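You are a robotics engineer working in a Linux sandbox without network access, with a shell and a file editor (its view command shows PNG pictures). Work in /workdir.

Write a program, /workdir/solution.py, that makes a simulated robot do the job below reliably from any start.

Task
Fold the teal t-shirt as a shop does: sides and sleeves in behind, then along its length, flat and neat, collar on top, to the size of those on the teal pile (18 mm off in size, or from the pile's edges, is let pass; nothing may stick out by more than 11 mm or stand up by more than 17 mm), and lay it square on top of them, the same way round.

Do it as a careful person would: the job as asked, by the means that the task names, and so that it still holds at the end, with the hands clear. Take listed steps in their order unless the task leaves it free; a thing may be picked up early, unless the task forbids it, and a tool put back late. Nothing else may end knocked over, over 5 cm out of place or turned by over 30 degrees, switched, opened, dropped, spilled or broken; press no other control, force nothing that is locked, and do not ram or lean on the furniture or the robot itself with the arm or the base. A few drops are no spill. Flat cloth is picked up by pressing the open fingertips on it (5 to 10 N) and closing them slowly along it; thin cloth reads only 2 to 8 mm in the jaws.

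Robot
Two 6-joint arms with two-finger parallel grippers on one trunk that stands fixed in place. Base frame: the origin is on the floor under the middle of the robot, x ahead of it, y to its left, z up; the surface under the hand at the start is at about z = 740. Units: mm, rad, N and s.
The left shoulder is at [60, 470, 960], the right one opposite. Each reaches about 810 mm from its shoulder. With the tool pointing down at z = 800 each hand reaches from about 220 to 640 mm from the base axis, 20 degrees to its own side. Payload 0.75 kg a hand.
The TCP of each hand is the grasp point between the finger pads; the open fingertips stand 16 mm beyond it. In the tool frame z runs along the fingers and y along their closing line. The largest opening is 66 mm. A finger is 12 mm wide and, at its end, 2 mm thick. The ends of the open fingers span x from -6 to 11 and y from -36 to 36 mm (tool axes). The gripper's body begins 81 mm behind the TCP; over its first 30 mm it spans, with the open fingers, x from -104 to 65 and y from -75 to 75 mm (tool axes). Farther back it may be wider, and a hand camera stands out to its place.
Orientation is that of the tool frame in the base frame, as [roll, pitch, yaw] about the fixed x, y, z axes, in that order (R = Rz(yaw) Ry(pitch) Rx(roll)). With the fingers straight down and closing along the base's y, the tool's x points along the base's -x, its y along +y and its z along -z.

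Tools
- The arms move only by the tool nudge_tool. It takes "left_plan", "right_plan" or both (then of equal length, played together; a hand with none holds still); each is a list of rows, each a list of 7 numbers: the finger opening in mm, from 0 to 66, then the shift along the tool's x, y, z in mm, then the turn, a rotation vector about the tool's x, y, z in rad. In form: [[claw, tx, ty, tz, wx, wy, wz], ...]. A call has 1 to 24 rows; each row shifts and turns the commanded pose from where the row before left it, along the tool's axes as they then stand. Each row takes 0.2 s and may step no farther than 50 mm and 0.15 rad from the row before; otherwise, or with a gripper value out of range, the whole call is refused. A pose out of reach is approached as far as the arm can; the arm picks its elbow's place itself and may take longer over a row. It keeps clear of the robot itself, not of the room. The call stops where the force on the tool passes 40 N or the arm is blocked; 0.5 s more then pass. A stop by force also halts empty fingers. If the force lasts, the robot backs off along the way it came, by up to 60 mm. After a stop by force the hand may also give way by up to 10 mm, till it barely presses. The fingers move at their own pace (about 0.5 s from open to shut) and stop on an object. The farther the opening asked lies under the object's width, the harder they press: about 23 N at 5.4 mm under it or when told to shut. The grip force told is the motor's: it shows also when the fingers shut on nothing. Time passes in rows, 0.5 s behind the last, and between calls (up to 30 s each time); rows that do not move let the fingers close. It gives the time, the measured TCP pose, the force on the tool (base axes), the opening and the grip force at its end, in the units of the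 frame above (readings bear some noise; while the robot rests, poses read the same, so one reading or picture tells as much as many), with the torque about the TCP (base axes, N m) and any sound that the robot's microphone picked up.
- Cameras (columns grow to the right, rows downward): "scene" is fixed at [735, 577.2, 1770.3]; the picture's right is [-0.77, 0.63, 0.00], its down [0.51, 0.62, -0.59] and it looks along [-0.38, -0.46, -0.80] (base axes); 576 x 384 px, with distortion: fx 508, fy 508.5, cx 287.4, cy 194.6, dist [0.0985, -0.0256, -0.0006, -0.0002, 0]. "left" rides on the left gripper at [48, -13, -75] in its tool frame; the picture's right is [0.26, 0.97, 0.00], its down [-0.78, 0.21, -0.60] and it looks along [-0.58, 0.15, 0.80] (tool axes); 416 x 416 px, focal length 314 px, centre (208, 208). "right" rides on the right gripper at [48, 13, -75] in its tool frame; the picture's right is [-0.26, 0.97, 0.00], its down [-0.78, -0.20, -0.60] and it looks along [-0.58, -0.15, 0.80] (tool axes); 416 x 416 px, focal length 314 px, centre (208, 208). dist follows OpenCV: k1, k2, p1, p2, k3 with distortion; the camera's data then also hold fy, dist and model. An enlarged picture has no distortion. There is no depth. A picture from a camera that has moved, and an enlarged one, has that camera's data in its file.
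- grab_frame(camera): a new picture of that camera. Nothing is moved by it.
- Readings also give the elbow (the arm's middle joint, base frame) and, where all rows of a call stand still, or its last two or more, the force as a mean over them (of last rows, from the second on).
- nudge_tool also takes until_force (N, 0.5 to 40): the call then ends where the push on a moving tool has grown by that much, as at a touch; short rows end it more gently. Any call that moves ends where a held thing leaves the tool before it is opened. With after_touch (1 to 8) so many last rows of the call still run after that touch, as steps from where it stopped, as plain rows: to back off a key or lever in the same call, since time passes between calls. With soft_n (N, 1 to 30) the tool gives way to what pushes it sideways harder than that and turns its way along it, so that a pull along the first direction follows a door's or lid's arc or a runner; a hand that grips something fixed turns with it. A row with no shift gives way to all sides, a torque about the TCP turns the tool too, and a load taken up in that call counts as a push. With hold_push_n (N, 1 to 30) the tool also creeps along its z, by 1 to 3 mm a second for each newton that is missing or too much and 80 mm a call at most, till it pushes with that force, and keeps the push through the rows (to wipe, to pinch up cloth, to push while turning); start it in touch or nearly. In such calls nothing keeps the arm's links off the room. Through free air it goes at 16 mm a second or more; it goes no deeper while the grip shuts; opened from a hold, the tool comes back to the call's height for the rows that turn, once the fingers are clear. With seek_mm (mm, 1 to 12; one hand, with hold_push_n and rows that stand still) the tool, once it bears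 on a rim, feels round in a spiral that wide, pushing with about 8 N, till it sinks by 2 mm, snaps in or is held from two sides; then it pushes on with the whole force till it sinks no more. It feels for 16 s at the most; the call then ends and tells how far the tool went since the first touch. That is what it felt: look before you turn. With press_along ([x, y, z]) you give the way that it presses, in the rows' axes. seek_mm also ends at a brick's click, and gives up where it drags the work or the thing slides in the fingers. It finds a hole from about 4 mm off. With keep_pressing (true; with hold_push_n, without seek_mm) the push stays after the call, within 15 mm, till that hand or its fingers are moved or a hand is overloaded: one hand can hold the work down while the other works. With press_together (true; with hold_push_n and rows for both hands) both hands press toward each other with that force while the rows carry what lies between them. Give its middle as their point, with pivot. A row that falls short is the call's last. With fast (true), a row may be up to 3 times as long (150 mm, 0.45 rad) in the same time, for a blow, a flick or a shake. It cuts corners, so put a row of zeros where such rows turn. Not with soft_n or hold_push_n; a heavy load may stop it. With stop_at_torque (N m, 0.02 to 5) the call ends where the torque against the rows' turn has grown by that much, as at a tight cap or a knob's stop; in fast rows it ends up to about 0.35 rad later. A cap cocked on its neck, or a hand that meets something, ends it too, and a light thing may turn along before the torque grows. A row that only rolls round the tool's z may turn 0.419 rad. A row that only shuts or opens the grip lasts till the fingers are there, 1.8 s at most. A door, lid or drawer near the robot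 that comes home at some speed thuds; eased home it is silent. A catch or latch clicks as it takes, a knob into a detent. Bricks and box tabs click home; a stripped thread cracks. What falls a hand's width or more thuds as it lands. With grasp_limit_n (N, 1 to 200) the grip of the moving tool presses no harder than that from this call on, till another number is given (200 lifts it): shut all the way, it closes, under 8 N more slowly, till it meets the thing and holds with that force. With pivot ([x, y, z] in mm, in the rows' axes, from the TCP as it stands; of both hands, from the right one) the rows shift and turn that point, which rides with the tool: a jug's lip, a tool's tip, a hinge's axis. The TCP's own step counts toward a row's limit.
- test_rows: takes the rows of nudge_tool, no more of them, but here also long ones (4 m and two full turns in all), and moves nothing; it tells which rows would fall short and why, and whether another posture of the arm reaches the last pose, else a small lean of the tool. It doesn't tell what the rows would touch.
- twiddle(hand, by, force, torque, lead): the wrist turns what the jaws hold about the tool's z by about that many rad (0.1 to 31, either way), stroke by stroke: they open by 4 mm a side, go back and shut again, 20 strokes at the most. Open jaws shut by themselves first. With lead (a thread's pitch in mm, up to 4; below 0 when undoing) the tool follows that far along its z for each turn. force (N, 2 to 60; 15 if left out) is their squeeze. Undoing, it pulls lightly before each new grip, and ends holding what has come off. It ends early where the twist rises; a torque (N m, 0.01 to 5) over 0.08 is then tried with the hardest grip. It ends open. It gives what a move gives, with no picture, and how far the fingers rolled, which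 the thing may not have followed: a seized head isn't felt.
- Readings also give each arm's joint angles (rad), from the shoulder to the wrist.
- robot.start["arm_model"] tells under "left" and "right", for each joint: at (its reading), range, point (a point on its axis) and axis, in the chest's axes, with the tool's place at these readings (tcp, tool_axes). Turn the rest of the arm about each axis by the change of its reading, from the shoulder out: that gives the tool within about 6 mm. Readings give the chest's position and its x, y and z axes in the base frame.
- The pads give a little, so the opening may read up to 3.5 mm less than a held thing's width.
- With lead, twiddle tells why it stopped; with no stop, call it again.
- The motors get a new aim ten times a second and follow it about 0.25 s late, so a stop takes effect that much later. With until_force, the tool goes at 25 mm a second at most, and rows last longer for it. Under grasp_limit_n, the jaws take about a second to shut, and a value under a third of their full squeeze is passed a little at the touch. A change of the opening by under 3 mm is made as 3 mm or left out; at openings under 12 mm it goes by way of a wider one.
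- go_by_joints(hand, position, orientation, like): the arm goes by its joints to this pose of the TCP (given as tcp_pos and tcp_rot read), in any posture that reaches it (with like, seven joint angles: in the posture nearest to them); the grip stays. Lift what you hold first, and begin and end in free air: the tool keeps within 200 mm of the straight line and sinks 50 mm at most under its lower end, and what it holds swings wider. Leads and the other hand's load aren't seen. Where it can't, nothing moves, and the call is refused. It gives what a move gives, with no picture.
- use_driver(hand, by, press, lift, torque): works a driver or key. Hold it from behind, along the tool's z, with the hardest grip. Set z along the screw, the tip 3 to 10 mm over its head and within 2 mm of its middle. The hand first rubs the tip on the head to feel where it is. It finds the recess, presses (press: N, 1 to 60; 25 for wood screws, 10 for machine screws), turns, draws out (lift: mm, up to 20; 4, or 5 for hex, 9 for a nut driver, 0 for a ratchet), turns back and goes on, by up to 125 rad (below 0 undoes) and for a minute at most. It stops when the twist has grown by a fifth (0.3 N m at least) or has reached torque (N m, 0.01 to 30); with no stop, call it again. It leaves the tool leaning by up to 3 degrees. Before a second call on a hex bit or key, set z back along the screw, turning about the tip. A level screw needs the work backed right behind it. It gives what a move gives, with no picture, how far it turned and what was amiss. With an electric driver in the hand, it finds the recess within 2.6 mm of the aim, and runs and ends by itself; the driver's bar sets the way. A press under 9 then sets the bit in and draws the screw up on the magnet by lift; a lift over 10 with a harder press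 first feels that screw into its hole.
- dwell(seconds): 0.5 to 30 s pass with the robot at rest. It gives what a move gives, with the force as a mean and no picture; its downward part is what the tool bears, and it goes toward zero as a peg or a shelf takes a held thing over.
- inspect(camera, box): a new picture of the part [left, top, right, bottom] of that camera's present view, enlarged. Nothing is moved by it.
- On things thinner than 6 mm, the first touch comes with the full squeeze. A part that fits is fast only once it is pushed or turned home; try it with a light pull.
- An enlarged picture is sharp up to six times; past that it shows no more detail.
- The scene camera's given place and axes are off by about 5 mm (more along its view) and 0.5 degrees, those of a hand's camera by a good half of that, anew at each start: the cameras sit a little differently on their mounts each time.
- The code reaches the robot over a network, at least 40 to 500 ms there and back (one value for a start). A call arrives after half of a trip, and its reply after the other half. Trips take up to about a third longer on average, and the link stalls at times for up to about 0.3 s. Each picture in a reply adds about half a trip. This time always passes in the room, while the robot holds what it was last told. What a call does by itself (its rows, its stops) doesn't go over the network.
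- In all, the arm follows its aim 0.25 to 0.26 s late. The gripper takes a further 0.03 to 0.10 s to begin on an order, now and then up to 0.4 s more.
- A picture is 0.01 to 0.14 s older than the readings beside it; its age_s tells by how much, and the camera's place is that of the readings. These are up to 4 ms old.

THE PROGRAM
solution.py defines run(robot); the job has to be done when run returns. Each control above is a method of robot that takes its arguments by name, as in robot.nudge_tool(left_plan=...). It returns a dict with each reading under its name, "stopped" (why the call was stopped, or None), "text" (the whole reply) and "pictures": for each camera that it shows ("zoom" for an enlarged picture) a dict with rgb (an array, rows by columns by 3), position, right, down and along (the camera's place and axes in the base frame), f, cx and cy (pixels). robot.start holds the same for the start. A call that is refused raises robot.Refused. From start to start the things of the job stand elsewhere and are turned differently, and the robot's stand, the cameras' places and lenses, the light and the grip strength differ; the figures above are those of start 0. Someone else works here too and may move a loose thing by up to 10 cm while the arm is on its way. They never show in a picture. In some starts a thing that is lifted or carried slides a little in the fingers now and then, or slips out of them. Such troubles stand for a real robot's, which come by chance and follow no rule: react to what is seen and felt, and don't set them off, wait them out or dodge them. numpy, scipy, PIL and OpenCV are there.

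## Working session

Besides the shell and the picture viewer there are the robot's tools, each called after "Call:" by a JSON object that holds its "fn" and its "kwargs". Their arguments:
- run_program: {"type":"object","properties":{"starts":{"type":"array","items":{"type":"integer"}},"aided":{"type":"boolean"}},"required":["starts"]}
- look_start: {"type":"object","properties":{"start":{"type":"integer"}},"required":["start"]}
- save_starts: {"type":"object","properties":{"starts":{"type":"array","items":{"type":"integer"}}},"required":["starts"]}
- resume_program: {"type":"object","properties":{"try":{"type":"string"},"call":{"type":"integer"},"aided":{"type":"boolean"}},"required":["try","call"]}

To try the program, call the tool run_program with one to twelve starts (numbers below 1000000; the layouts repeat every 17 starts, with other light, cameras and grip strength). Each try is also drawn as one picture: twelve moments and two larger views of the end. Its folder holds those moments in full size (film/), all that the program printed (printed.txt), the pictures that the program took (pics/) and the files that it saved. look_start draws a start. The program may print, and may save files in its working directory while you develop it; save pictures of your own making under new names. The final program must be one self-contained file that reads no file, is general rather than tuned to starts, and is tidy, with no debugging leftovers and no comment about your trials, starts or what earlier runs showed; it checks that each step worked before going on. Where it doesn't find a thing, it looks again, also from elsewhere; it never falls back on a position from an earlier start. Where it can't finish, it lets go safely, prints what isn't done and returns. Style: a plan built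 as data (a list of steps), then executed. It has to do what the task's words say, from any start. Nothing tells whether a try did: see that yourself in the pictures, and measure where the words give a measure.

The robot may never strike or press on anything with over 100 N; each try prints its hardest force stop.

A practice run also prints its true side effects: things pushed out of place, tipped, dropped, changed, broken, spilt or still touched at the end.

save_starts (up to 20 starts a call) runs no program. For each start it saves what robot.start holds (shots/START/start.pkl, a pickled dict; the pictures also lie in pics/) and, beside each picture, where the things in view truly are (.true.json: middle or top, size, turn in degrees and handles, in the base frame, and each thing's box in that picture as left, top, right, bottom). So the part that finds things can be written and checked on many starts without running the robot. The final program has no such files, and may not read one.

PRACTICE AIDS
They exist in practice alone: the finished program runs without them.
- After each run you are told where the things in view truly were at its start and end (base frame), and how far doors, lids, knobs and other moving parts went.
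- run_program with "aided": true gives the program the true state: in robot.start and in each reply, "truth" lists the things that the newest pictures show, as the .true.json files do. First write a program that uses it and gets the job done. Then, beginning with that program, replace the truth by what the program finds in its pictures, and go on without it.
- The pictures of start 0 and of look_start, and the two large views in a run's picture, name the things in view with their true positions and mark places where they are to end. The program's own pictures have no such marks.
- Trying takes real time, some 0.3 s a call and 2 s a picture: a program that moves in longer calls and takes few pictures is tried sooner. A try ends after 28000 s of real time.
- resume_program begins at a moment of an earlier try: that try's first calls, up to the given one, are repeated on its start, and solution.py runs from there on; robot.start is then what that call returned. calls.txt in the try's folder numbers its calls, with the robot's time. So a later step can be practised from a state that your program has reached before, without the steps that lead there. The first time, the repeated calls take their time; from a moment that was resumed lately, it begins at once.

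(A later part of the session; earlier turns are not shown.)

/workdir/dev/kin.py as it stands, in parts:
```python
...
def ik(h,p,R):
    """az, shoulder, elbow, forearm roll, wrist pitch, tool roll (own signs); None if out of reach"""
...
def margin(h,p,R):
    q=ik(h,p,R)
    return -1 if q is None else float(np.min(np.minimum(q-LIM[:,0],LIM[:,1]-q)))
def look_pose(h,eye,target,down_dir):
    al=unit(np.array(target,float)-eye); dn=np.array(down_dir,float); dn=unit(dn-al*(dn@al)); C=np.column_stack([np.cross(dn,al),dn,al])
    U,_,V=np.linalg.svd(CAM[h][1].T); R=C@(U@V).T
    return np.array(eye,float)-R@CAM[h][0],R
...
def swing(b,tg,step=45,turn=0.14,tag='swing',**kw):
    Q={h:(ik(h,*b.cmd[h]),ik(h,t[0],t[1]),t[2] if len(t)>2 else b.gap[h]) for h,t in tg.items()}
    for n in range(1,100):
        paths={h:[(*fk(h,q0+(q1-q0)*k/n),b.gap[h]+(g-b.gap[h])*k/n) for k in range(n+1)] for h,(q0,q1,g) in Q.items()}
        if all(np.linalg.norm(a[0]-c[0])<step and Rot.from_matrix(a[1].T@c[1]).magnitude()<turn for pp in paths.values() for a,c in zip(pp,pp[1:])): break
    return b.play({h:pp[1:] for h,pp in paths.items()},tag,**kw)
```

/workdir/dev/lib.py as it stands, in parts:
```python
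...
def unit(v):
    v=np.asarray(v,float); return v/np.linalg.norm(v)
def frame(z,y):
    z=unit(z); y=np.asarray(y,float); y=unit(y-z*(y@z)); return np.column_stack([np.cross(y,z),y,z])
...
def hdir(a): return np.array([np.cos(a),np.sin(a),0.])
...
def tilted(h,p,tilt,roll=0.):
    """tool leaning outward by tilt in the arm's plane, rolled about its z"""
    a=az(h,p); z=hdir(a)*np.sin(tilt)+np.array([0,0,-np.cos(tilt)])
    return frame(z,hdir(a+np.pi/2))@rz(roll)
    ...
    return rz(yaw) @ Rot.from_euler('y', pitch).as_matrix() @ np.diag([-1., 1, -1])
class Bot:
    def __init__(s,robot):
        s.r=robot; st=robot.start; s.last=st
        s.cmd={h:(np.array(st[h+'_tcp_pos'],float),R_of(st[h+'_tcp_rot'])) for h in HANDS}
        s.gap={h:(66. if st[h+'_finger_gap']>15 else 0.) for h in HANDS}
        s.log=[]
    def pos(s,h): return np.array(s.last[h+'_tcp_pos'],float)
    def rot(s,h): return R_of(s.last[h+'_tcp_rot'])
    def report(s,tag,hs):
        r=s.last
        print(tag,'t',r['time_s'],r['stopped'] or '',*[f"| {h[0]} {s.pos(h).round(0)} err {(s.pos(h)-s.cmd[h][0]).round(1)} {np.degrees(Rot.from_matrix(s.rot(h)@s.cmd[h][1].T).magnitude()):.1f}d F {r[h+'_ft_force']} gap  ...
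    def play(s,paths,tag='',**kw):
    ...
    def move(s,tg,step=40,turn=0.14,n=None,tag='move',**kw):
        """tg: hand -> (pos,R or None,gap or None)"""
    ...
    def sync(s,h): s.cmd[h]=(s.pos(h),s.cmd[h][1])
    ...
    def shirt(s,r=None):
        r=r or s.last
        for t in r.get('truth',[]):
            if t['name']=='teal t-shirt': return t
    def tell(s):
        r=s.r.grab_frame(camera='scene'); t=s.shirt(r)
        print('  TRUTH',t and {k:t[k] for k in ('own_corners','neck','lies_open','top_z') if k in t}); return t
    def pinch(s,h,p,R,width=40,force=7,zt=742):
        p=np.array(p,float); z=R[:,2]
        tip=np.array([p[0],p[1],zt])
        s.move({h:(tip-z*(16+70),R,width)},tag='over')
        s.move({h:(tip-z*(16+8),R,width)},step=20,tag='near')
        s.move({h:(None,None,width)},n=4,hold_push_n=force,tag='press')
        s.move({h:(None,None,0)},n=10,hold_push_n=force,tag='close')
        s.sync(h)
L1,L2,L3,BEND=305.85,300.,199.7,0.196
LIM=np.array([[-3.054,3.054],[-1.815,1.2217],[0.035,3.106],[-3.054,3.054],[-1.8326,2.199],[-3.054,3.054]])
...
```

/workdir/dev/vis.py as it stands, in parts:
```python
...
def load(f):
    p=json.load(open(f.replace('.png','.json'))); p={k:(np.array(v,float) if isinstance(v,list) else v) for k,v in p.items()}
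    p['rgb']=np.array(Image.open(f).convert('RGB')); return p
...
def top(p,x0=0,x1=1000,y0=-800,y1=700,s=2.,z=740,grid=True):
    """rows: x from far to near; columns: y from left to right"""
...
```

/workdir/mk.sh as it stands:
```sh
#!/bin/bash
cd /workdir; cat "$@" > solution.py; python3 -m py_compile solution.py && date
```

View /workdir/pics/v.png

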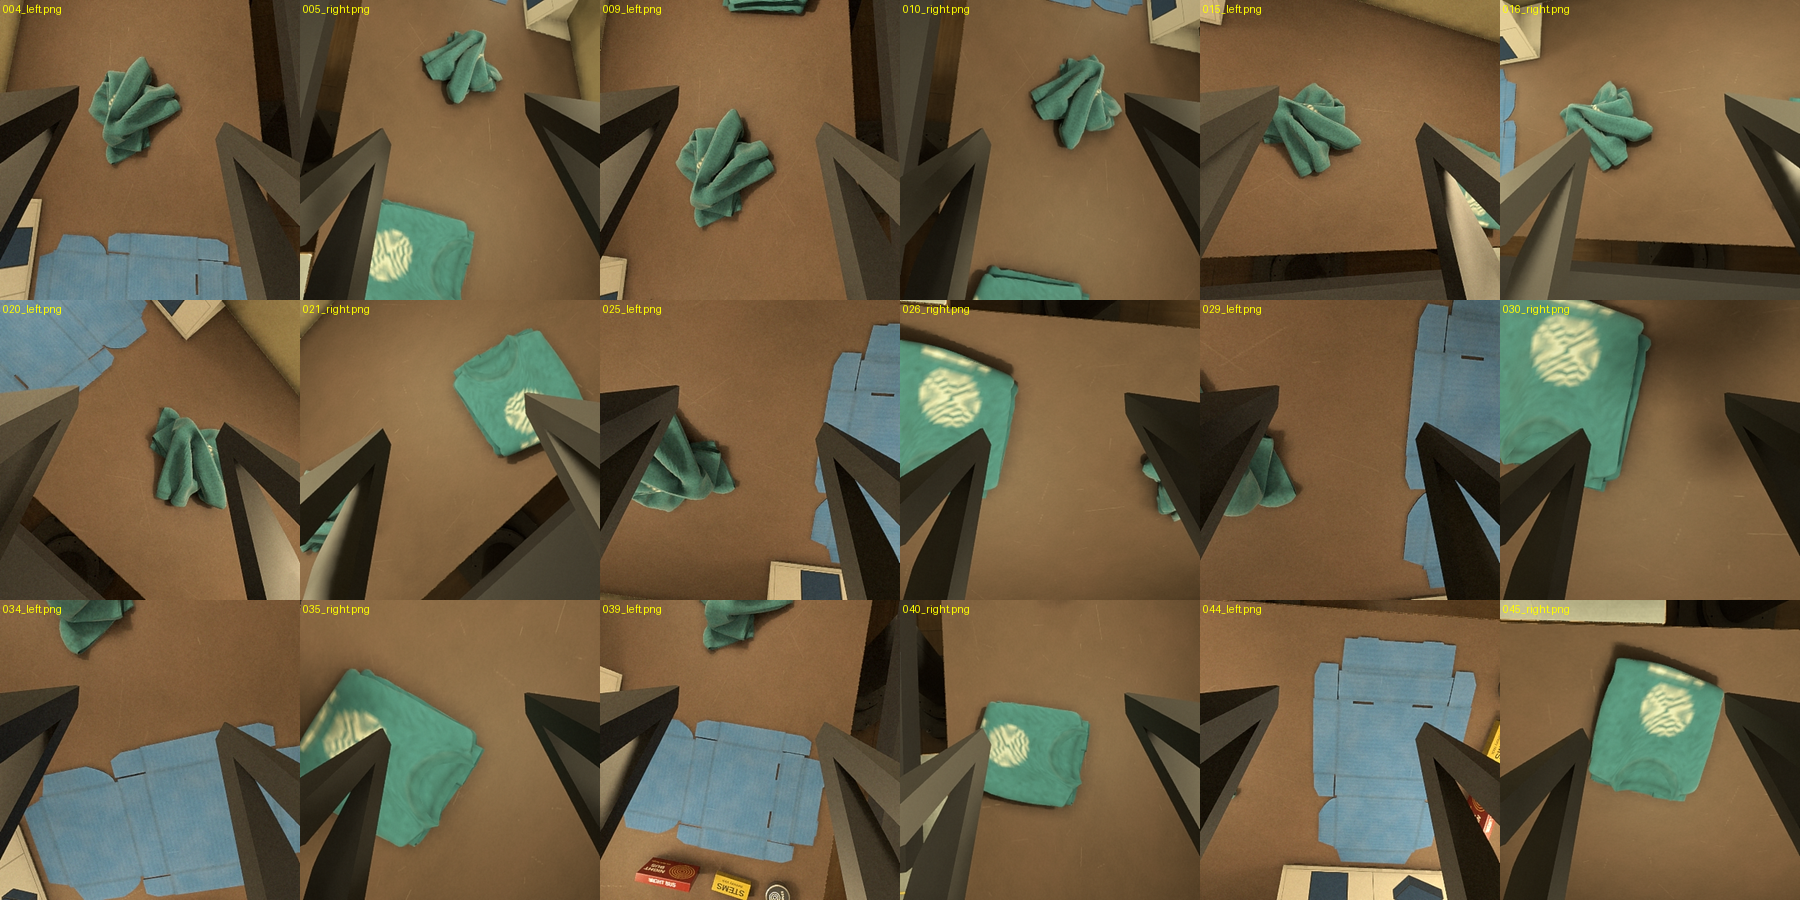

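```bash
cd /workdir; python3 - <<'EOF'
import sys; sys.path.insert(0,'/workdir/dev')
from vis import *
out=[]
for st in [0,1,4,6,7,15]:
    rec=pickle.load(open(f'runs/005_start{st}/rec.pkl','rb'))
    base=top(load(f'runs/005_start{st}/pics/001_scene.png'),s=1.7,x0=100,x1=950,y0=-850,y1=650)//2
    for h,q,p,R,cmd,pic,tr in rec:
        im=top(pic,s=1.7,x0=100,x1=950,y0=-850,y1=650,grid=False).astype(int)
        m=((im[...,1]>im[...,0]*1.15)&(im[...,1]>40)).astype('u1')
        m=cv2.morphologyEx(m,cv2.MORPH_OPEN,np.ones((3,3)))
        cs,_=cv2.findContours(m,cv2.RETR_EXTERNAL,cv2.CHAIN_APPROX_NONE)
        cv2.drawContours(base,cs,-1,(255,80,80) if h=='left' else (80,160,255),1)
    out.append(base)
Image.fromarray(np.vstack([np.hstack(out[i:i+2]) for i in (0,2,4)])).save('/workdir/pics/v.png')
EOF
```

```text
(no output)
```

View /workdir/pics/v.png

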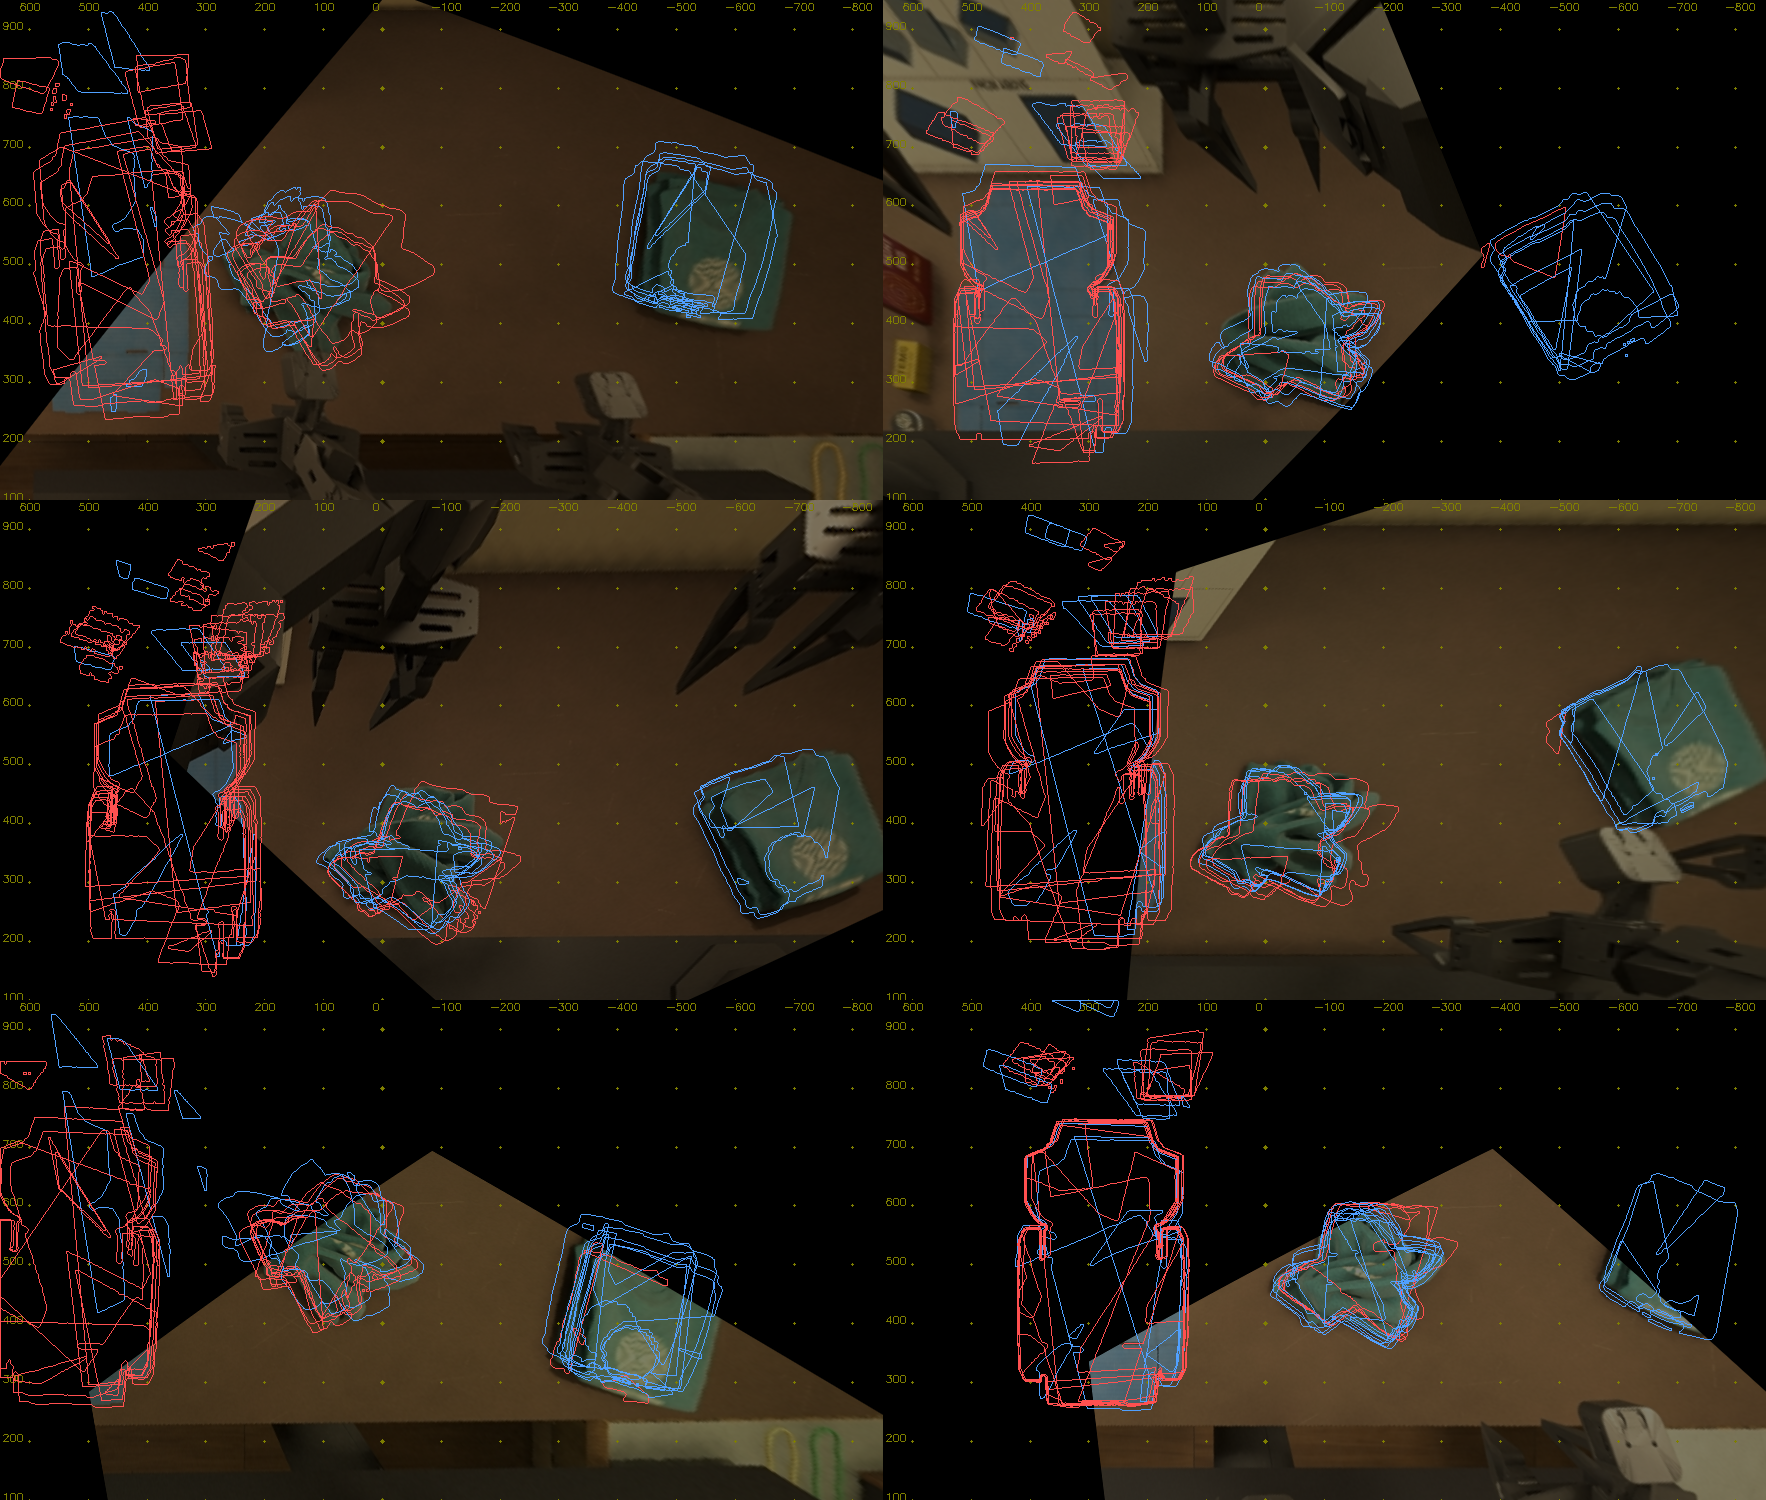

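```bash
cd /workdir; python3 - <<'EOF'
s=open('dev/lib0.py').read()
s=s.replace("class Bot:","""LOG=[]
def log(*a):
    with open('log.txt','a') as f: print(*a,file=f)
CENTRES=[(481,137),(368,-62),(354,35),(353,-45),(352,-45),(439,-117),(393,-25),(523,88),(456,96),(423,118),(534,77),(432,64),(552,118),(475,42),(473,42),(490,-160),(544,92)]
BOX=[(433,480),(333,380),(333,480),(333,380),(333,380),(383,330),(383,330),(433,530),(433,430),(433,480),(433,530),(433,480),(433,480),(383,430),(383,430),(433,280),(433,480)]
def layout(t): return int(np.argmin(np.linalg.norm(np.array(CENTRES)-t['centre'][:2],axis=1)))
class Bot:""")
s=s.replace("        print(tag,'t'","        log(tag,'t'").replace("print('  TRUTH'","log('  TRUTH'")
s=s.replace("""        s.move({h:(None,None,width)},n=4,hold_push_n=force,tag='press')
        s.move({h:(None,None,0)},n=10,hold_push_n=force,tag='close')
        s.sync(h)
""","""        s.move({h:(None,None,width)},n=3,hold_push_n=force,press_along=[float(v) for v in R.T@[0,0,-1]],tag='press')
        s.move({h:(None,None,0)},n=6,hold_push_n=force,press_along=[float(v) for v in R.T@[0,0,-1]],tag='close')
        s.cmd[h]=(np.array([*s.cmd[h][0][:2],s.pos(h)[2]-18]),R)
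""")
open('dev/lib0.py','w').write(s)
EOF
cat dev/lib0.py dev/kin.py > dev/lib.py
cat > dev/e3.py <<'EOF'
def best_frame(h,p,y,tilts=(0,0.2,0.35,0.5,0.65,0.8)):
    """closing direction y (horizontal), leaning as little as reach allows"""
    best=None
    for tilt in tilts:
        for sy in (1,-1):
            for sl in (1,-1):
                yy=unit(y)*sy; z=np.cross(yy,[0,0,1.])*sl*np.sin(tilt)+np.array([0,0,-np.cos(tilt)]); R=frame(z,yy)
                if tilt>0.3 and R[2,0]>0: continue
                q=ik(h,np.array([p[0],p[1],742])-z*16,R); q2=ik(h,np.array([p[0],p[1],742])-z*16+[0,0,100],R)
                if q is None or q2 is None or q[2]<0.35 or margin(h,np.array([p[0],p[1],742])-z*16,R)<0.1: continue
                if best is None or abs(q[5])<best[0]: best=(abs(q[5]),R)
        if best: return best[1]
def run(robot):
    b=Bot(robot); t=b.shirt(); L=layout(t); log('layout',L)
    var={0:(0,0),9:(0,1.4),8:(0,-1.4),2:(1,0),11:(1,1.4),13:(1,-1.4)}[L]
    c=np.array(t['own_corners'][3]); ctr=np.array(t['centre'])
    d=unit((c-ctr)*[1,1,0]); p=c-d*22
    R=best_frame('left',p,np.cross([0,0,1],d) if var[0]==0 else d)
    lk=look_pose('right',np.array([380,-330,1200.]),[420,-100,740],hdir(-1.57))
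    swing(b,{'right':lk,'left':(np.array([p[0],p[1],900]),R,50)})
    b.pinch('left',p,R,width=50)
    b.move({'left':(b.pos('left')+[-20,-60,150],)},step=45)
    q=np.array([400,-60,1370.])
    swing(b,{'left':(q,tilted('left',q,1.5,var[1]))})
    b.move({'left':(None,)},n=4)
    b.tell()
    b.move({'left':([400,-60,1330],)},n=2)
    q=np.array([400,380,1000.])
    b.move({'left':(q,tilted('left',[400,100,0],0.9,var[1]))},step=35)
    b.tell()
    swing(b,{'right':look_pose('right',np.array([380,-120,1150.]),[400,-30,740],hdir(-1.57))})
    b.pic('right')
    swing(b,{'right':look_pose('right',np.array([380,-100,1000.]),[400,-30,740],hdir(-1.57))})
    b.pic('right')
EOF
./mk.sh dev/lib.py dev/e3.py
```

```text
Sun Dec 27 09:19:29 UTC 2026
```

Call:
{"fn": "run_program", "kwargs": {"starts": [0,9,8,2,11,13], "aided": true}}

```text
start 0: the program ran to its end; ended at 25 s after 16 calls; force stops 0; side effects: merch tee is still touched; picture: runs/006_start0/film.png
truly, at the start (base frame, mm): teal t-shirt middle [481.0, 137.0, 766.0], its own corners (two of the hem, then the upper outer ends) [[422.0, 136.0, 746.0], [464.0, 170.0, 742.0], [478.0, 102.0, 741.0], [534.0, 273.0, 747.0]], the middle of its top edge [533.0, 158.0, 742.0], 20% lying open; blue card box right side middle [433.0, 361.0, 741.0], turned to 0.0 degrees (shut 90.0, open 0.0); blue card box right front ear middle [331.0, 361.0, 741.0], turned to -0.0 degrees (shut 90.0, open 0.0); blue card box right back ear middle [532.0, 361.0, 741.0], turned to 0.0 degrees (shut 90.0, open 0.0); blue card box middle [433.0, 480.0, 741.0], turned -90.0 degrees; blue card box front wall middle [334.0, 480.0, 741.0], turned to -0.0 degrees (shut 90.0, open 0.0); blue card box wall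 top middle [308.0, 480.0, 741.0], turned to -0.0 degrees (shut 90.0, open 0.0); blue card box inner wall middle [283.0, 480.0, 741.0], turned to 0.0 degrees (shut 90.0, open 0.0); blue card box back wall middle [532.0, 480.0, 741.0], turned to -0.0 degrees (shut 90.0, open 0.0); blue card box right lid wing middle [629.0, 371.0, 741.0], turned to 0.0 degrees (shut 90.0, open 0.0); blue card box left side middle [433.0, 599.0, 741.0], turned to 0.0 degrees (shut 90.0, open 0.0); blue card box lid middle [626.0, 480.0, 741.0], turned to 0.0 degrees (shut 90.0, open 0.0); blue card box left front ear middle [331.0, 599.0, 741.0], turned to -0.0 degrees (shut 90.0, open 0.0); blue card box left back ear middle [532.0, 599.0, 741.0], turned to 0.0 degrees (shut 90.0, open 0.0)
truly, at the end (base frame, mm): teal t-shirt middle [387.0, 178.0, 804.0], its own corners (two of the hem, then the upper outer ends) [[417.0, 127.0, 752.0], [400.0, -10.0, 742.0], [457.0, 31.0, 741.0], [394.0, 374.0, 973.0]], the middle of its top edge [424.0, 287.0, 762.0], 30% lying open; blue card box right side middle [433.0, 361.0, 741.0], turned to 0.0 degrees (shut 90.0, open 0.0); blue card box right front ear middle [331.0, 361.0, 741.0], turned to -0.0 degrees (shut 90.0, open 0.0); blue card box middle [433.0, 480.0, 741.0], turned -90.0 degrees; blue card box front wall middle [334.0, 480.0, 741.0], turned to -0.0 degrees (shut 90.0, open 0.0); blue card box right back ear middle [532.0, 361.0, 741.0], turned to 0.0 degrees (shut 90.0, open 0.0); blue card box wall top middle [308.0, 480.0, 741.0], turned to -0.0 degrees (shut 90.0, open 0.0); blue card box inner wall middle [283.0, 480.0, 741.0], turned to 0.0 degrees (shut 90.0, open 0.0); blue card box back wall middle [532.0, 480.0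, 741.0], turned to -0.0 degrees (shut 90.0, open 0.0); blue card box left side middle [433.0, 599.0, 741.0], turned to 0.0 degrees (shut 90.0, open 0.0); blue card box right lid wing middle [629.0, 371.0, 741.0], turned to 0.0 degrees (shut 90.0, open 0.0); blue card box left front ear middle [331.0, 599.0, 741.0], turned to -0.0 degrees (shut 90.0, open 0.0); blue card box lid middle [626.0, 480.0, 741.0], turned to 0.0 degrees (shut 90.0, open 0.0); blue card box left back ear middle [532.0, 599.0, 741.0], turned to 0.0 degrees (shut 90.0, open 0.0); cased cassette middle [550.0, 672.0, 775.0], turned 0.0 degrees; blue card box left lid wing middle [629.0, 589.0, 741.0], turned to 0.0 degrees (shut 90.0, open 0.0)
truly, parts that move: blue card box right side turns from 90 (shut) to 0 (open) degrees: 0 at the start, 0 to 0 on the way, 0 at the end; blue card box right front ear turns from 90 (shut) to 0 (open) degrees: -0 at the start, -0 to -0 on the way, -0 at the end; blue card box right back ear turns from 90 (shut) to 0 (open) degrees: 0 at the start, 0 to 0 on the way, 0 at the end; blue card box front wall turns from 90 (shut) to 0 (open) degrees: -0 at the start, -0 to -0 on the way, -0 at the end; blue card box wall top turns from 90 (shut) to 0 (open) degrees: -0 at the start, -0 to -0 on the way, -0 at the end; blue card box inner wall turns from 90 (shut) to 0 (open) degrees: 0 at the start, 0 to 0 on the way, 0 at the end; blue card box back wall turns from 90 (shut) to 0 (open) degrees: -0 at the start, -0 to -0 on the way, -0 at the end; blue card box right lid wing turns from 90 (shut) to 0 (open) degrees: 0 at the start, 0 to 0 on the way, 0 at the end

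start 9: the program ran to its end; ended at 30 s after 16 calls; force stops 0; side effects: merch tee is still touched; picture: runs/006_start9/film.png
truly, at the start (base frame, mm): teal t-shirt middle [423.0, 118.0, 766.0], its own corners (two of the hem, then the upper outer ends) [[365.0, 104.0, 746.0], [399.0, 146.0, 742.0], [428.0, 83.0, 741.0], [446.0, 262.0, 747.0]], the middle of its top edge [469.0, 149.0, 742.0], 20% lying open; blue card box right front ear middle [331.0, 361.0, 741.0], turned to -0.0 degrees (shut 90.0, open 0.0); blue card box right side middle [433.0, 361.0, 741.0], turned to 0.0 degrees (shut 90.0, open 0.0); blue card box right back ear middle [532.0, 361.0, 741.0], turned to 0.0 degrees (shut 90.0, open 0.0); blue card box front wall middle [334.0, 480.0, 741.0], turned to -0.0 degrees (shut 90.0, open 0.0); blue card box wall top middle [308.0, 480.0, 741.0], turned to -0.0 degrees (shut 90.0, open 0.0); blue card box middle [433.0, 480.0, 741.0], turned -90.0 degrees; blue card box inner wall middle [283.0, 480.0, 741.0], turned to 0.0 degrees (shut 90.0, open 0.0); blue card box right lid wing middle [629.0, 371.0, 741.0], turned to 0.0 degrees (shut 90.0, open 0.0); blue card box back wall middle [532.0, 480.0, 741.0], turned to -0.0 degrees (shut 90.0, open 0.0)
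truly, at the end (base frame, mm): teal t-shirt middle [379.0, 259.0, 806.0], its own corners (two of the hem, then the upper outer ends) [[435.0, 196.0, 747.0], [353.0, 94.0, 741.0], [422.0, 115.0, 741.0], [368.0, 453.0, 1008.0]], the middle of its top edge [378.0, 370.0, 774.0], 27% lying open; blue card box front wall middle [334.0, 480.0, 741.0], turned to -0.0 degrees (shut 90.0, open 0.0); blue card box wall top middle [308.0, 480.0, 741.0], turned to 0.0 degrees (shut 90.0, open 0.0); blue card box inner wall middle [283.0, 480.0, 741.0], turned to 0.0 degrees (shut 90.0, open 0.0); blue card box right front ear middle [331.0, 361.0, 741.0], turned to -0.0 degrees (shut 90.0, open 0.0); blue card box middle [433.0, 480.0, 741.0], turned -90.0 degrees; blue card box right side middle [433.0, 361.0, 741.0], turned to -0.0 degrees (shut 90.0, open 0.0); blue card box back wall middle [532.0, 480.0, 741.0], turned to -0.0 degrees (shut 90.0, open 0.0); blue card box right back ear middle [532.0, 361.0, 741.0], turned to 0.0 degrees (shut 90.0, open 0.0); blue card box lid middle [626.0, 480.0, 741.0], turned to 0.0 degrees (shut 90.0, open 0.0); blue card box right lid wing middle [629.0, 371.0, 741.0], turned to 0.0 degrees (shut 90.0, open 0.0); blue card box left lid wing middle [629.0, 589.0, 741.0], turned to 0.0 degrees (shut 90.0, open 0.0)
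truly, parts that move: blue card box right front ear turns from 90 (shut) to 0 (open) degrees: -0 at the start, -0 to -0 on the way, -0 at the end; blue card box right side turns from 90 (shut) to 0 (open) degrees: 0 at the start, 0 to 0 on the way, -0 at the end; blue card box right back ear turns from 90 (shut) to 0 (open) degrees: 0 at the start, 0 to 0 on the way, 0 at the end; blue card box front wall turns from 90 (shut) to 0 (open) degrees: -0 at the start, -0 to -0 on the way, -0 at the end; blue card box wall top turns from 90 (shut) to 0 (open) degrees: -0 at the start, -0 to -0 on the way, 0 at the end; blue card box inner wall turns from 90 (shut) to 0 (open) degrees: 0 at the start, 0 to 0 on the way, 0 at the end; blue card box right lid wing turns from 90 (shut) to 0 (open) degrees: 0 at the start, 0 to 0 on the way, 0 at the end; blue card box back wall turns from 90 (shut) to 0 (open) degrees: -0 at the start, -0 to -0 on the way, -0 at the end

start 8: the program ran to its end; ended at 31 s after 16 calls; force stops 0; side effects: merch tee is still touched; picture: runs/006_start8/film.png
truly, at the start (base frame, mm): teal t-shirt middle [456.0, 96.0, 766.0], its own corners (two of the hem, then the upper outer ends) [[402.0, 71.0, 746.0], [426.0, 119.0, 742.0], [468.0, 63.0, 741.0], [447.0, 242.0, 747.0]], the middle of its top edge [494.0, 136.0, 742.0], 20% lying open; blue card box right side middle [433.0, 311.0, 741.0], turned to 0.0 degrees (shut 90.0, open 0.0); blue card box right front ear middle [332.0, 311.0, 741.0], turned to -0.0 degrees (shut 90.0, open 0.0); blue card box right back ear middle [532.0, 311.0, 741.0], turned to 0.0 degrees (shut 90.0, open 0.0); blue card box middle [433.0, 430.0, 741.0], turned -90.0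 degrees; blue card box front wall middle [334.0, 430.0, 741.0], turned to -0.0 degrees (shut 90.0, open 0.0); blue card box wall top middle [308.0, 430.0, 741.0], turned to -0.0 degrees (shut 90.0, open 0.0); blue card box inner wall middle [283.0, 430.0, 741.0], turned to 0.0 degrees (shut 90.0, open 0.0); blue card box back wall middle [533.0, 430.0, 741.0], turned to -0.0 degrees (shut 90.0, open 0.0); blue card box right lid wing middle [629.0, 321.0, 741.0], turned to 0.0 degrees (shut 90.0, open 0.0); blue card box lid middle [627.0, 430.0, 741.0], turned to 0.0 degrees (shut 90.0, open 0.0); blue card box left side middle [433.0, 549.0, 741.0], turned to 0.0 degrees (shut 90.0, open 0.0); blue card box left back ear middle [532.0, 549.0, 741.0], turned to 0.0 degrees (shut 90.0, open 0.0)
truly, at the end (base frame, mm): teal t-shirt middle [482.0, 369.0, 842.0], its own corners (two of the hem, then the upper outer ends) [[523.0, 336.0, 756.0], [472.0, 131.0, 743.0], [453.0, 264.0, 741.0], [446.0, 451.0, 1079.0]], the middle of its top edge [481.0, 427.0, 856.0], 27% lying open; blue card box middle [433.0, 430.0, 741.0], turned -90.0 degrees; blue card box back wall middle [533.0, 430.0, 741.0], turned to 0.0 degrees (shut 90.0, open 0.0); blue card box left side middle [433.0, 549.0, 741.0], turned to 0.0 degrees (shut 90.0, open 0.0); cased cassette middle [550.0, 621.0, 775.0], turned 0.0 degrees; blue card box left back ear middle [532.0, 549.0, 741.0], turned to 0.0 degrees (shut 90.0, open 0.0); blue card box front wall middle [334.0, 430.0, 741.0], turned to -0.0 degrees (shut 90.0, open 0.0); blue card box right side middle [433.0, 311.0, 741.0], turned to -0.0 degrees (shut 90.0, open 0.0); blue card box wall top middle [308.0, 430.0, 741.0], turned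 to 0.0 degrees (shut 90.0, open 0.0); blue card box lid middle [627.0, 430.0, 741.0], turned to -0.0 degrees (shut 90.0, open 0.0); blue card box right back ear middle [532.0, 311.0, 741.0], turned to 0.0 degrees (shut 90.0, open 0.0); blue card box left lid wing middle [629.0, 539.0, 741.0], turned to 0.0 degrees (shut 90.0, open 0.0); blue card box inner wall middle [283.0, 430.0, 741.0], turned to 0.0 degrees (shut 90.0, open 0.0); blue card box right front ear middle [332.0, 311.0, 741.0], turned to 0.0 degrees (shut 90.0, open 0.0); blue card box right lid wing middle [629.0, 321.0, 741.0], turned to 0.0 degrees (shut 90.0, open 0.0); blue card box lid flap middle [716.0, 430.0, 741.0], turned to 0.0 degrees (shut 90.0, open 0.0)
truly, parts that move: blue card box right side turns from 90 (shut) to 0 (open) degrees: 0 at the start, 0 to 0 on the way, -0 at the end; blue card box right front ear turns from 90 (shut) to 0 (open) degrees: -0 at the start, -0 to -0 on the way, 0 at the end; blue card box right back ear turns from 90 (shut) to 0 (open) degrees: 0 at the start, 0 to 0 on the way, 0 at the end; blue card box front wall turns from 90 (shut) to 0 (open) degrees: -0 at the start, -0 to -0 on the way, -0 at the end; blue card box wall top turns from 90 (shut) to 0 (open) degrees: -0 at the start, -0 to -0 on the way, 0 at the end; blue card box inner wall turns from 90 (shut) to 0 (open) degrees: 0 at the start, 0 to 0 on the way, 0 at the end; blue card box back wall turns from 90 (shut) to 0 (open) degrees: -0 at the start, -0 to -0 on the way, 0 at the end; blue card box right lid wing turns from 90 (shut) to 0 (open) degrees: 0 at the start, 0 to 0 on the way, 0 at the end

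start 2: the program ran to its end; ended at 24 s after 16 calls; force stops 0; side effects: merch tee is still touched; picture: runs/006_start2/film.png
truly, at the start (base frame, mm): teal t-shirt middle [354.0, 35.0, 766.0], its own corners (two of the hem, then the upper outer ends) [[295.0, 24.0, 746.0], [331.0, 65.0, 742.0], [357.0, 0.0, 741.0], [383.0, 178.0, 747.0]], the middle of its top edge [401.0, 64.0, 742.0], 20% lying open; blue card box right back ear middle [432.0, 361.0, 741.0], turned to 0.0 degrees (shut 90.0, open 0.0); blue card box right side middle [333.0, 361.0, 741.0], turned to 0.0 degrees (shut 90.0, open 0.0); blue card box back wall middle [433.0, 480.0, 741.0], turned to -0.0 degrees (shut 90.0, open 0.0); blue card box right lid wing middle [529.0, 371.0, 741.0], turned to 0.0 degrees (shut 90.0, open 0.0); blue card box middle [333.0, 480.0, 741.0], turned -90.0 degrees; blue card box lid middle [527.0, 480.0, 741.0], turned to 0.0 degrees (shut 90.0, open 0.0); blue card box right front ear middle [232.0, 361.0, 741.0], turned to -0.0 degrees (shut 90.0, open 0.0); blue card box left back ear middle [432.0, 599.0, 741.0], turned to 0.0 degrees (shut 90.0, open 0.0); blue card box lid flap middle [616.0, 480.0, 741.0], turned to 0.0 degrees (shut 90.0, open 0.0); blue card box left lid wing middle [529.0, 589.0, 741.0], turned to 0.0 degrees (shut 90.0, open 0.0); blue card box left side middle [333.0, 599.0, 741.0], turned to 0.0 degrees (shut 90.0, open 0.0); blue card box inner wall middle [183.0, 480.0, 741.0], turned to 0.0 degrees (shut 90.0, open 0.0); cased cassette middle [450.0, 671.0, 775.0], turned 0.0 degrees; box leaflet middle [747.0, 480.0, 873.0], turned -90.0 degrees
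truly, at the end (base frame, mm): teal t-shirt middle [372.0, 209.0, 793.0], its own corners (two of the hem, then the upper outer ends) [[398.0, 201.0, 741.0], [406.0, 42.0, 742.0], [379.0, 9.0, 759.0], [345.0, 406.0, 992.0]], the middle of its top edge [429.0, 277.0, 780.0], 30% lying open; blue card box right side middle [333.0, 361.0, 741.0], turned to 0.0 degrees (shut 90.0, open 0.0); blue card box middle [333.0, 480.0, 741.0], turned -90.0 degrees; blue card box right back ear middle [432.0, 361.0, 741.0], turned to 0.0 degrees (shut 90.0, open 0.0); blue card box back wall middle [433.0, 480.0, 741.0], turned to -0.0 degrees (shut 90.0, open 0.0); blue card box right front ear middle [232.0, 361.0, 741.0], turned to -0.0 degrees (shut 90.0, open 0.0); blue card box front wall middle [234.0, 480.0, 741.0], turned to -0.0 degrees (shut 90.0, open 0.0); blue card box wall top middle [208.0, 480.0, 741.0], turned to -0.0 degrees (shut 90.0, open 0.0); blue card box inner wall middle [183.0, 480.0, 741.0], turned to 0.0 degrees (shut 90.0, open 0.0); blue card box right lid wing middle [529.0, 371.0, 741.0], turned to 0.0 degrees (shut 90.0, open 0.0); blue card box left side middle [333.0, 599.0, 741.0], turned to 0.0 degrees (shut 90.0, open 0.0); blue card box lid middle [527.0, 480.0, 741.0], turned to 0.0 degrees (shut 90.0, open 0.0); blue card box left back ear middle [432.0, 599.0, 741.0], turned to 0.0 degrees (shut 90.0, open 0.0); cased cassette middle [450.0, 671.0, 775.0], turned 0.0 degrees; blue card box left lid wing middle [529.0, 589.0, 741.0], turned to 0.0 degrees (shut 90.0, open 0.0); blue card box lid flap middle [616.0, 480.0, 741.0], turned to 0.0 degrees (shut 90.0, open 0.0)
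truly, parts that move: blue card box right back ear turns from 90 (shut) to 0 (open) degrees: 0 at the start, 0 to 0 on the way, 0 at the end; blue card box right side turns from 90 (shut) to 0 (open) degrees: 0 at the start, 0 to 0 on the way, 0 at the end; blue card box back wall turns from 90 (shut) to 0 (open) degrees: -0 at the start, -0 to -0 on the way, -0 at the end; blue card box right lid wing turns from 90 (shut) to 0 (open) degrees: 0 at the start, 0 to 0 on the way, 0 at the end; blue card box lid turns from 90 (shut) to 0 (open) degrees: 0 at the start, 0 to 0 on the way, 0 at the end; blue card box right front ear turns from 90 (shut) to 0 (open) degrees: -0 at the start, -0 to -0 on the way, -0 at the end; blue card box left back ear turns from 90 (shut) to 0 (open) degrees: 0 at the start, 0 to 0 on the way, 0 at the end; blue card box lid flap turns from 90 (shut) to 0 (open) degrees: 0 at the start, 0 to 0 on the way, 0 at the end

start 11: the program ran to its end; ended at 25 s after 16 calls; force stops 0; side effects: merch tee is still touched; picture: runs/006_start11/film.png
truly, at the start (base frame, mm): teal t-shirt middle [432.0, 64.0, 766.0], its own corners (two of the hem, then the upper outer ends) [[372.0, 61.0, 746.0], [413.0, 96.0, 742.0], [429.0, 29.0, 741.0], [481.0, 201.0, 747.0]], the middle of its top edge [482.0, 86.0, 742.0], 20% lying open; blue card box right front ear middle [332.0, 361.0, 741.0], turned to -0.0 degrees (shut 90.0, open 0.0); blue card box right side middle [433.0, 361.0, 741.0], turned to 0.0 degrees (shut 90.0, open 0.0); blue card box right back ear middle [532.0, 361.0, 741.0], turned to 0.0 degrees (shut 90.0, open 0.0)
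truly, at the end (base frame, mm): teal t-shirt middle [391.0, 163.0, 785.0], its own corners (two of the hem, then the upper outer ends) [[337.0, 84.0, 747.0], [508.0, -39.0, 743.0], [395.0, -32.0, 746.0], [341.0, 376.0, 968.0]], the middle of its top edge [447.0, 222.0, 774.0], 36% lying open; blue card box right front ear middle [332.0, 361.0, 741.0], turned to -0.0 degrees (shut 90.0, open 0.0); blue card box front wall middle [334.0, 480.0, 741.0], turned to -0.0 degrees (shut 90.0, open 0.0); blue card box wall top middle [308.0, 480.0, 741.0], turned to -0.0 degrees (shut 90.0, open 0.0); blue card box right side middle [433.0, 361.0, 741.0], turned to 0.0 degrees (shut 90.0, open 0.0); blue card box inner wall middle [283.0, 480.0, 741.0], turned to 0.0 degrees (shut 90.0, open 0.0); blue card box middle [433.0, 480.0, 741.0], turned -90.0 degrees; blue card box right back ear middle [532.0, 361.0, 741.0], turned to 0.0 degrees (shut 90.0, open 0.0); blue card box left front ear middle [332.0, 599.0, 741.0], turned to -0.0 degrees (shut 90.0, open 0.0); blue card box back wall middle [533.0, 480.0, 741.0], turned to -0.0 degrees (shut 90.0, open 0.0); blue card box left side middle [433.0, 599.0, 741.0], turned to 0.0 degrees (shut 90.0, open 0.0); badge tin middle [320.0, 685.0, 749.0], turned -78.0 degrees; blue card box left back ear middle [532.0, 599.0, 741.0], turned to 0.0 degrees (shut 90.0, open 0.0); blue card box right lid wing middle [629.0, 371.0, 741.0], turned to 0.0 degrees (shut 90.0, open 0.0); memory stick pack middle [420.0, 685.0, 748.0], turned -6.0 degrees; blue card box lid middle [627.0, 480.0, 741.0], turned to 0.0 degrees (shut 90.0, open 0.0)
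truly, parts that move: blue card box right front ear turns from 90 (shut) to 0 (open) degrees: -0 at the start, -0 to -0 on the way, -0 at the end; blue card box right side turns from 90 (shut) to 0 (open) degrees: 0 at the start, 0 to 0 on the way, 0 at the end; blue card box right back ear turns from 90 (shut) to 0 (open) degrees: 0 at the start, 0 to 0 on the way, 0 at the end; blue card box right lid wing turns from 90 (shut) to 0 (open) degrees: 0 at the start, 0 to 0 on the way, 0 at the end; blue card box back wall turns from 90 (shut) to 0 (open) degrees: -0 at the start, -0 to -0 on the way, -0 at the end; blue card box front wall turns from 90 (shut) to 0 (open) degrees: -0 at the start, -0 to -0 on the way, -0 at the end; blue card box lid turns from 90 (shut) to 0 (open) degrees: 0 at the start, 0 to 0 on the way, 0 at the end; blue card box wall top turns from 90 (shut) to 0 (open) degrees: -0 at the start, -0 to -0 on the way, -0 at the end

start 13: the program ran to its end; ended at 24 s after 16 calls; force stops 0; side effects: merch tee is still touched; picture: runs/006_start13/film.png
truly, at the start (base frame, mm): teal t-shirt middle [475.0, 42.0, 766.0], its own corners (two of the hem, then the upper outer ends) [[434.0, -2.0, 746.0], [439.0, 52.0, 742.0], [497.0, 15.0, 741.0], [414.0, 174.0, 747.0]], the middle of its top edge [495.0, 93.0, 742.0], 20% lying open; blue card box right front ear middle [282.0, 311.0, 741.0], turned to -0.0 degrees (shut 90.0, open 0.0); blue card box right side middle [383.0, 311.0, 741.0], turned to 0.0 degrees (shut 90.0, open 0.0); blue card box right back ear middle [482.0, 311.0, 741.0], turned to 0.0 degrees (shut 90.0, open 0.0); blue card box front wall middle [284.0, 430.0, 741.0], turned to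 -0.0 degrees (shut 90.0, open 0.0); blue card box middle [383.0, 430.0, 741.0], turned -90.0 degrees; blue card box wall top middle [258.0, 430.0, 741.0], turned to -0.0 degrees (shut 90.0, open 0.0); blue card box inner wall middle [233.0, 430.0, 741.0], turned to 0.0 degrees (shut 90.0, open 0.0); blue card box right lid wing middle [579.0, 321.0, 741.0], turned to 0.0 degrees (shut 90.0, open 0.0); blue card box back wall middle [483.0, 430.0, 741.0], turned to -0.0 degrees (shut 90.0, open 0.0)
truly, at the end (base frame, mm): teal t-shirt middle [385.0, 398.0, 833.0], its own corners (two of the hem, then the upper outer ends) [[332.0, 417.0, 814.0], [356.0, 360.0, 748.0], [410.0, 221.0, 749.0], [319.0, 490.0, 760.0]], the middle of its top edge [424.0, 339.0, 745.0], 21% lying open; blue card box middle [383.0, 430.0, 741.0], turned -90.0 degrees; blue card box front wall middle [284.0, 430.0, 741.0], turned to -0.0 degrees (shut 90.0, open 0.0); blue card box back wall middle [483.0, 430.0, 741.0], turned to 0.0 degrees (shut 90.0, open 0.0); blue card box wall top middle [258.0, 430.0, 741.0], turned to 0.0 degrees (shut 90.0, open 0.0); blue card box right side middle [383.0, 311.0, 741.0], turned to -0.0 degrees (shut 90.0, open 0.0); blue card box inner wall middle [233.0, 430.0, 741.0], turned to 0.0 degrees (shut 90.0, open 0.0); blue card box right front ear middle [282.0, 311.0, 741.0], turned to 0.0 degrees (shut 90.0, open 0.0); blue card box right back ear middle [482.0, 311.0, 741.0], turned to 0.0 degrees (shut 90.0, open 0.0); blue card box lid middle [577.0, 430.0, 741.0], turned to 0.0 degrees (shut 90.0, open 0.0); blue card box right lid wing middle [579.0, 321.0, 741.0], turned to 0.0 degrees (shut 90.0, open 0.0); blue card box lid flap middle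 [666.0, 430.0, 741.0], turned to 0.0 degrees (shut 90.0, open 0.0)
truly, parts that move: blue card box right front ear turns from 90 (shut) to 0 (open) degrees: -0 at the start, -0 to -0 on the way, 0 at the end; blue card box right side turns from 90 (shut) to 0 (open) degrees: 0 at the start, 0 to 0 on the way, -0 at the end; blue card box right back ear turns from 90 (shut) to 0 (open) degrees: 0 at the start, 0 to 0 on the way, 0 at the end; blue card box front wall turns from 90 (shut) to 0 (open) degrees: -0 at the start, -0 to -0 on the way, -0 at the end; blue card box wall top turns from 90 (shut) to 0 (open) degrees: -0 at the start, -0 to -0 on the way, 0 at the end; blue card box inner wall turns from 90 (shut) to 0 (open) degrees: 0 at the start, 0 to 0 on the way, 0 at the end; blue card box right lid wing turns from 90 (shut) to 0 (open) degrees: 0 at the start, 0 to 0 on the way, 0 at the end; blue card box back wall turns from 90 (shut) to 0 (open) degrees: -0 at the start, -0 to -0 on the way, 0 at the end
```

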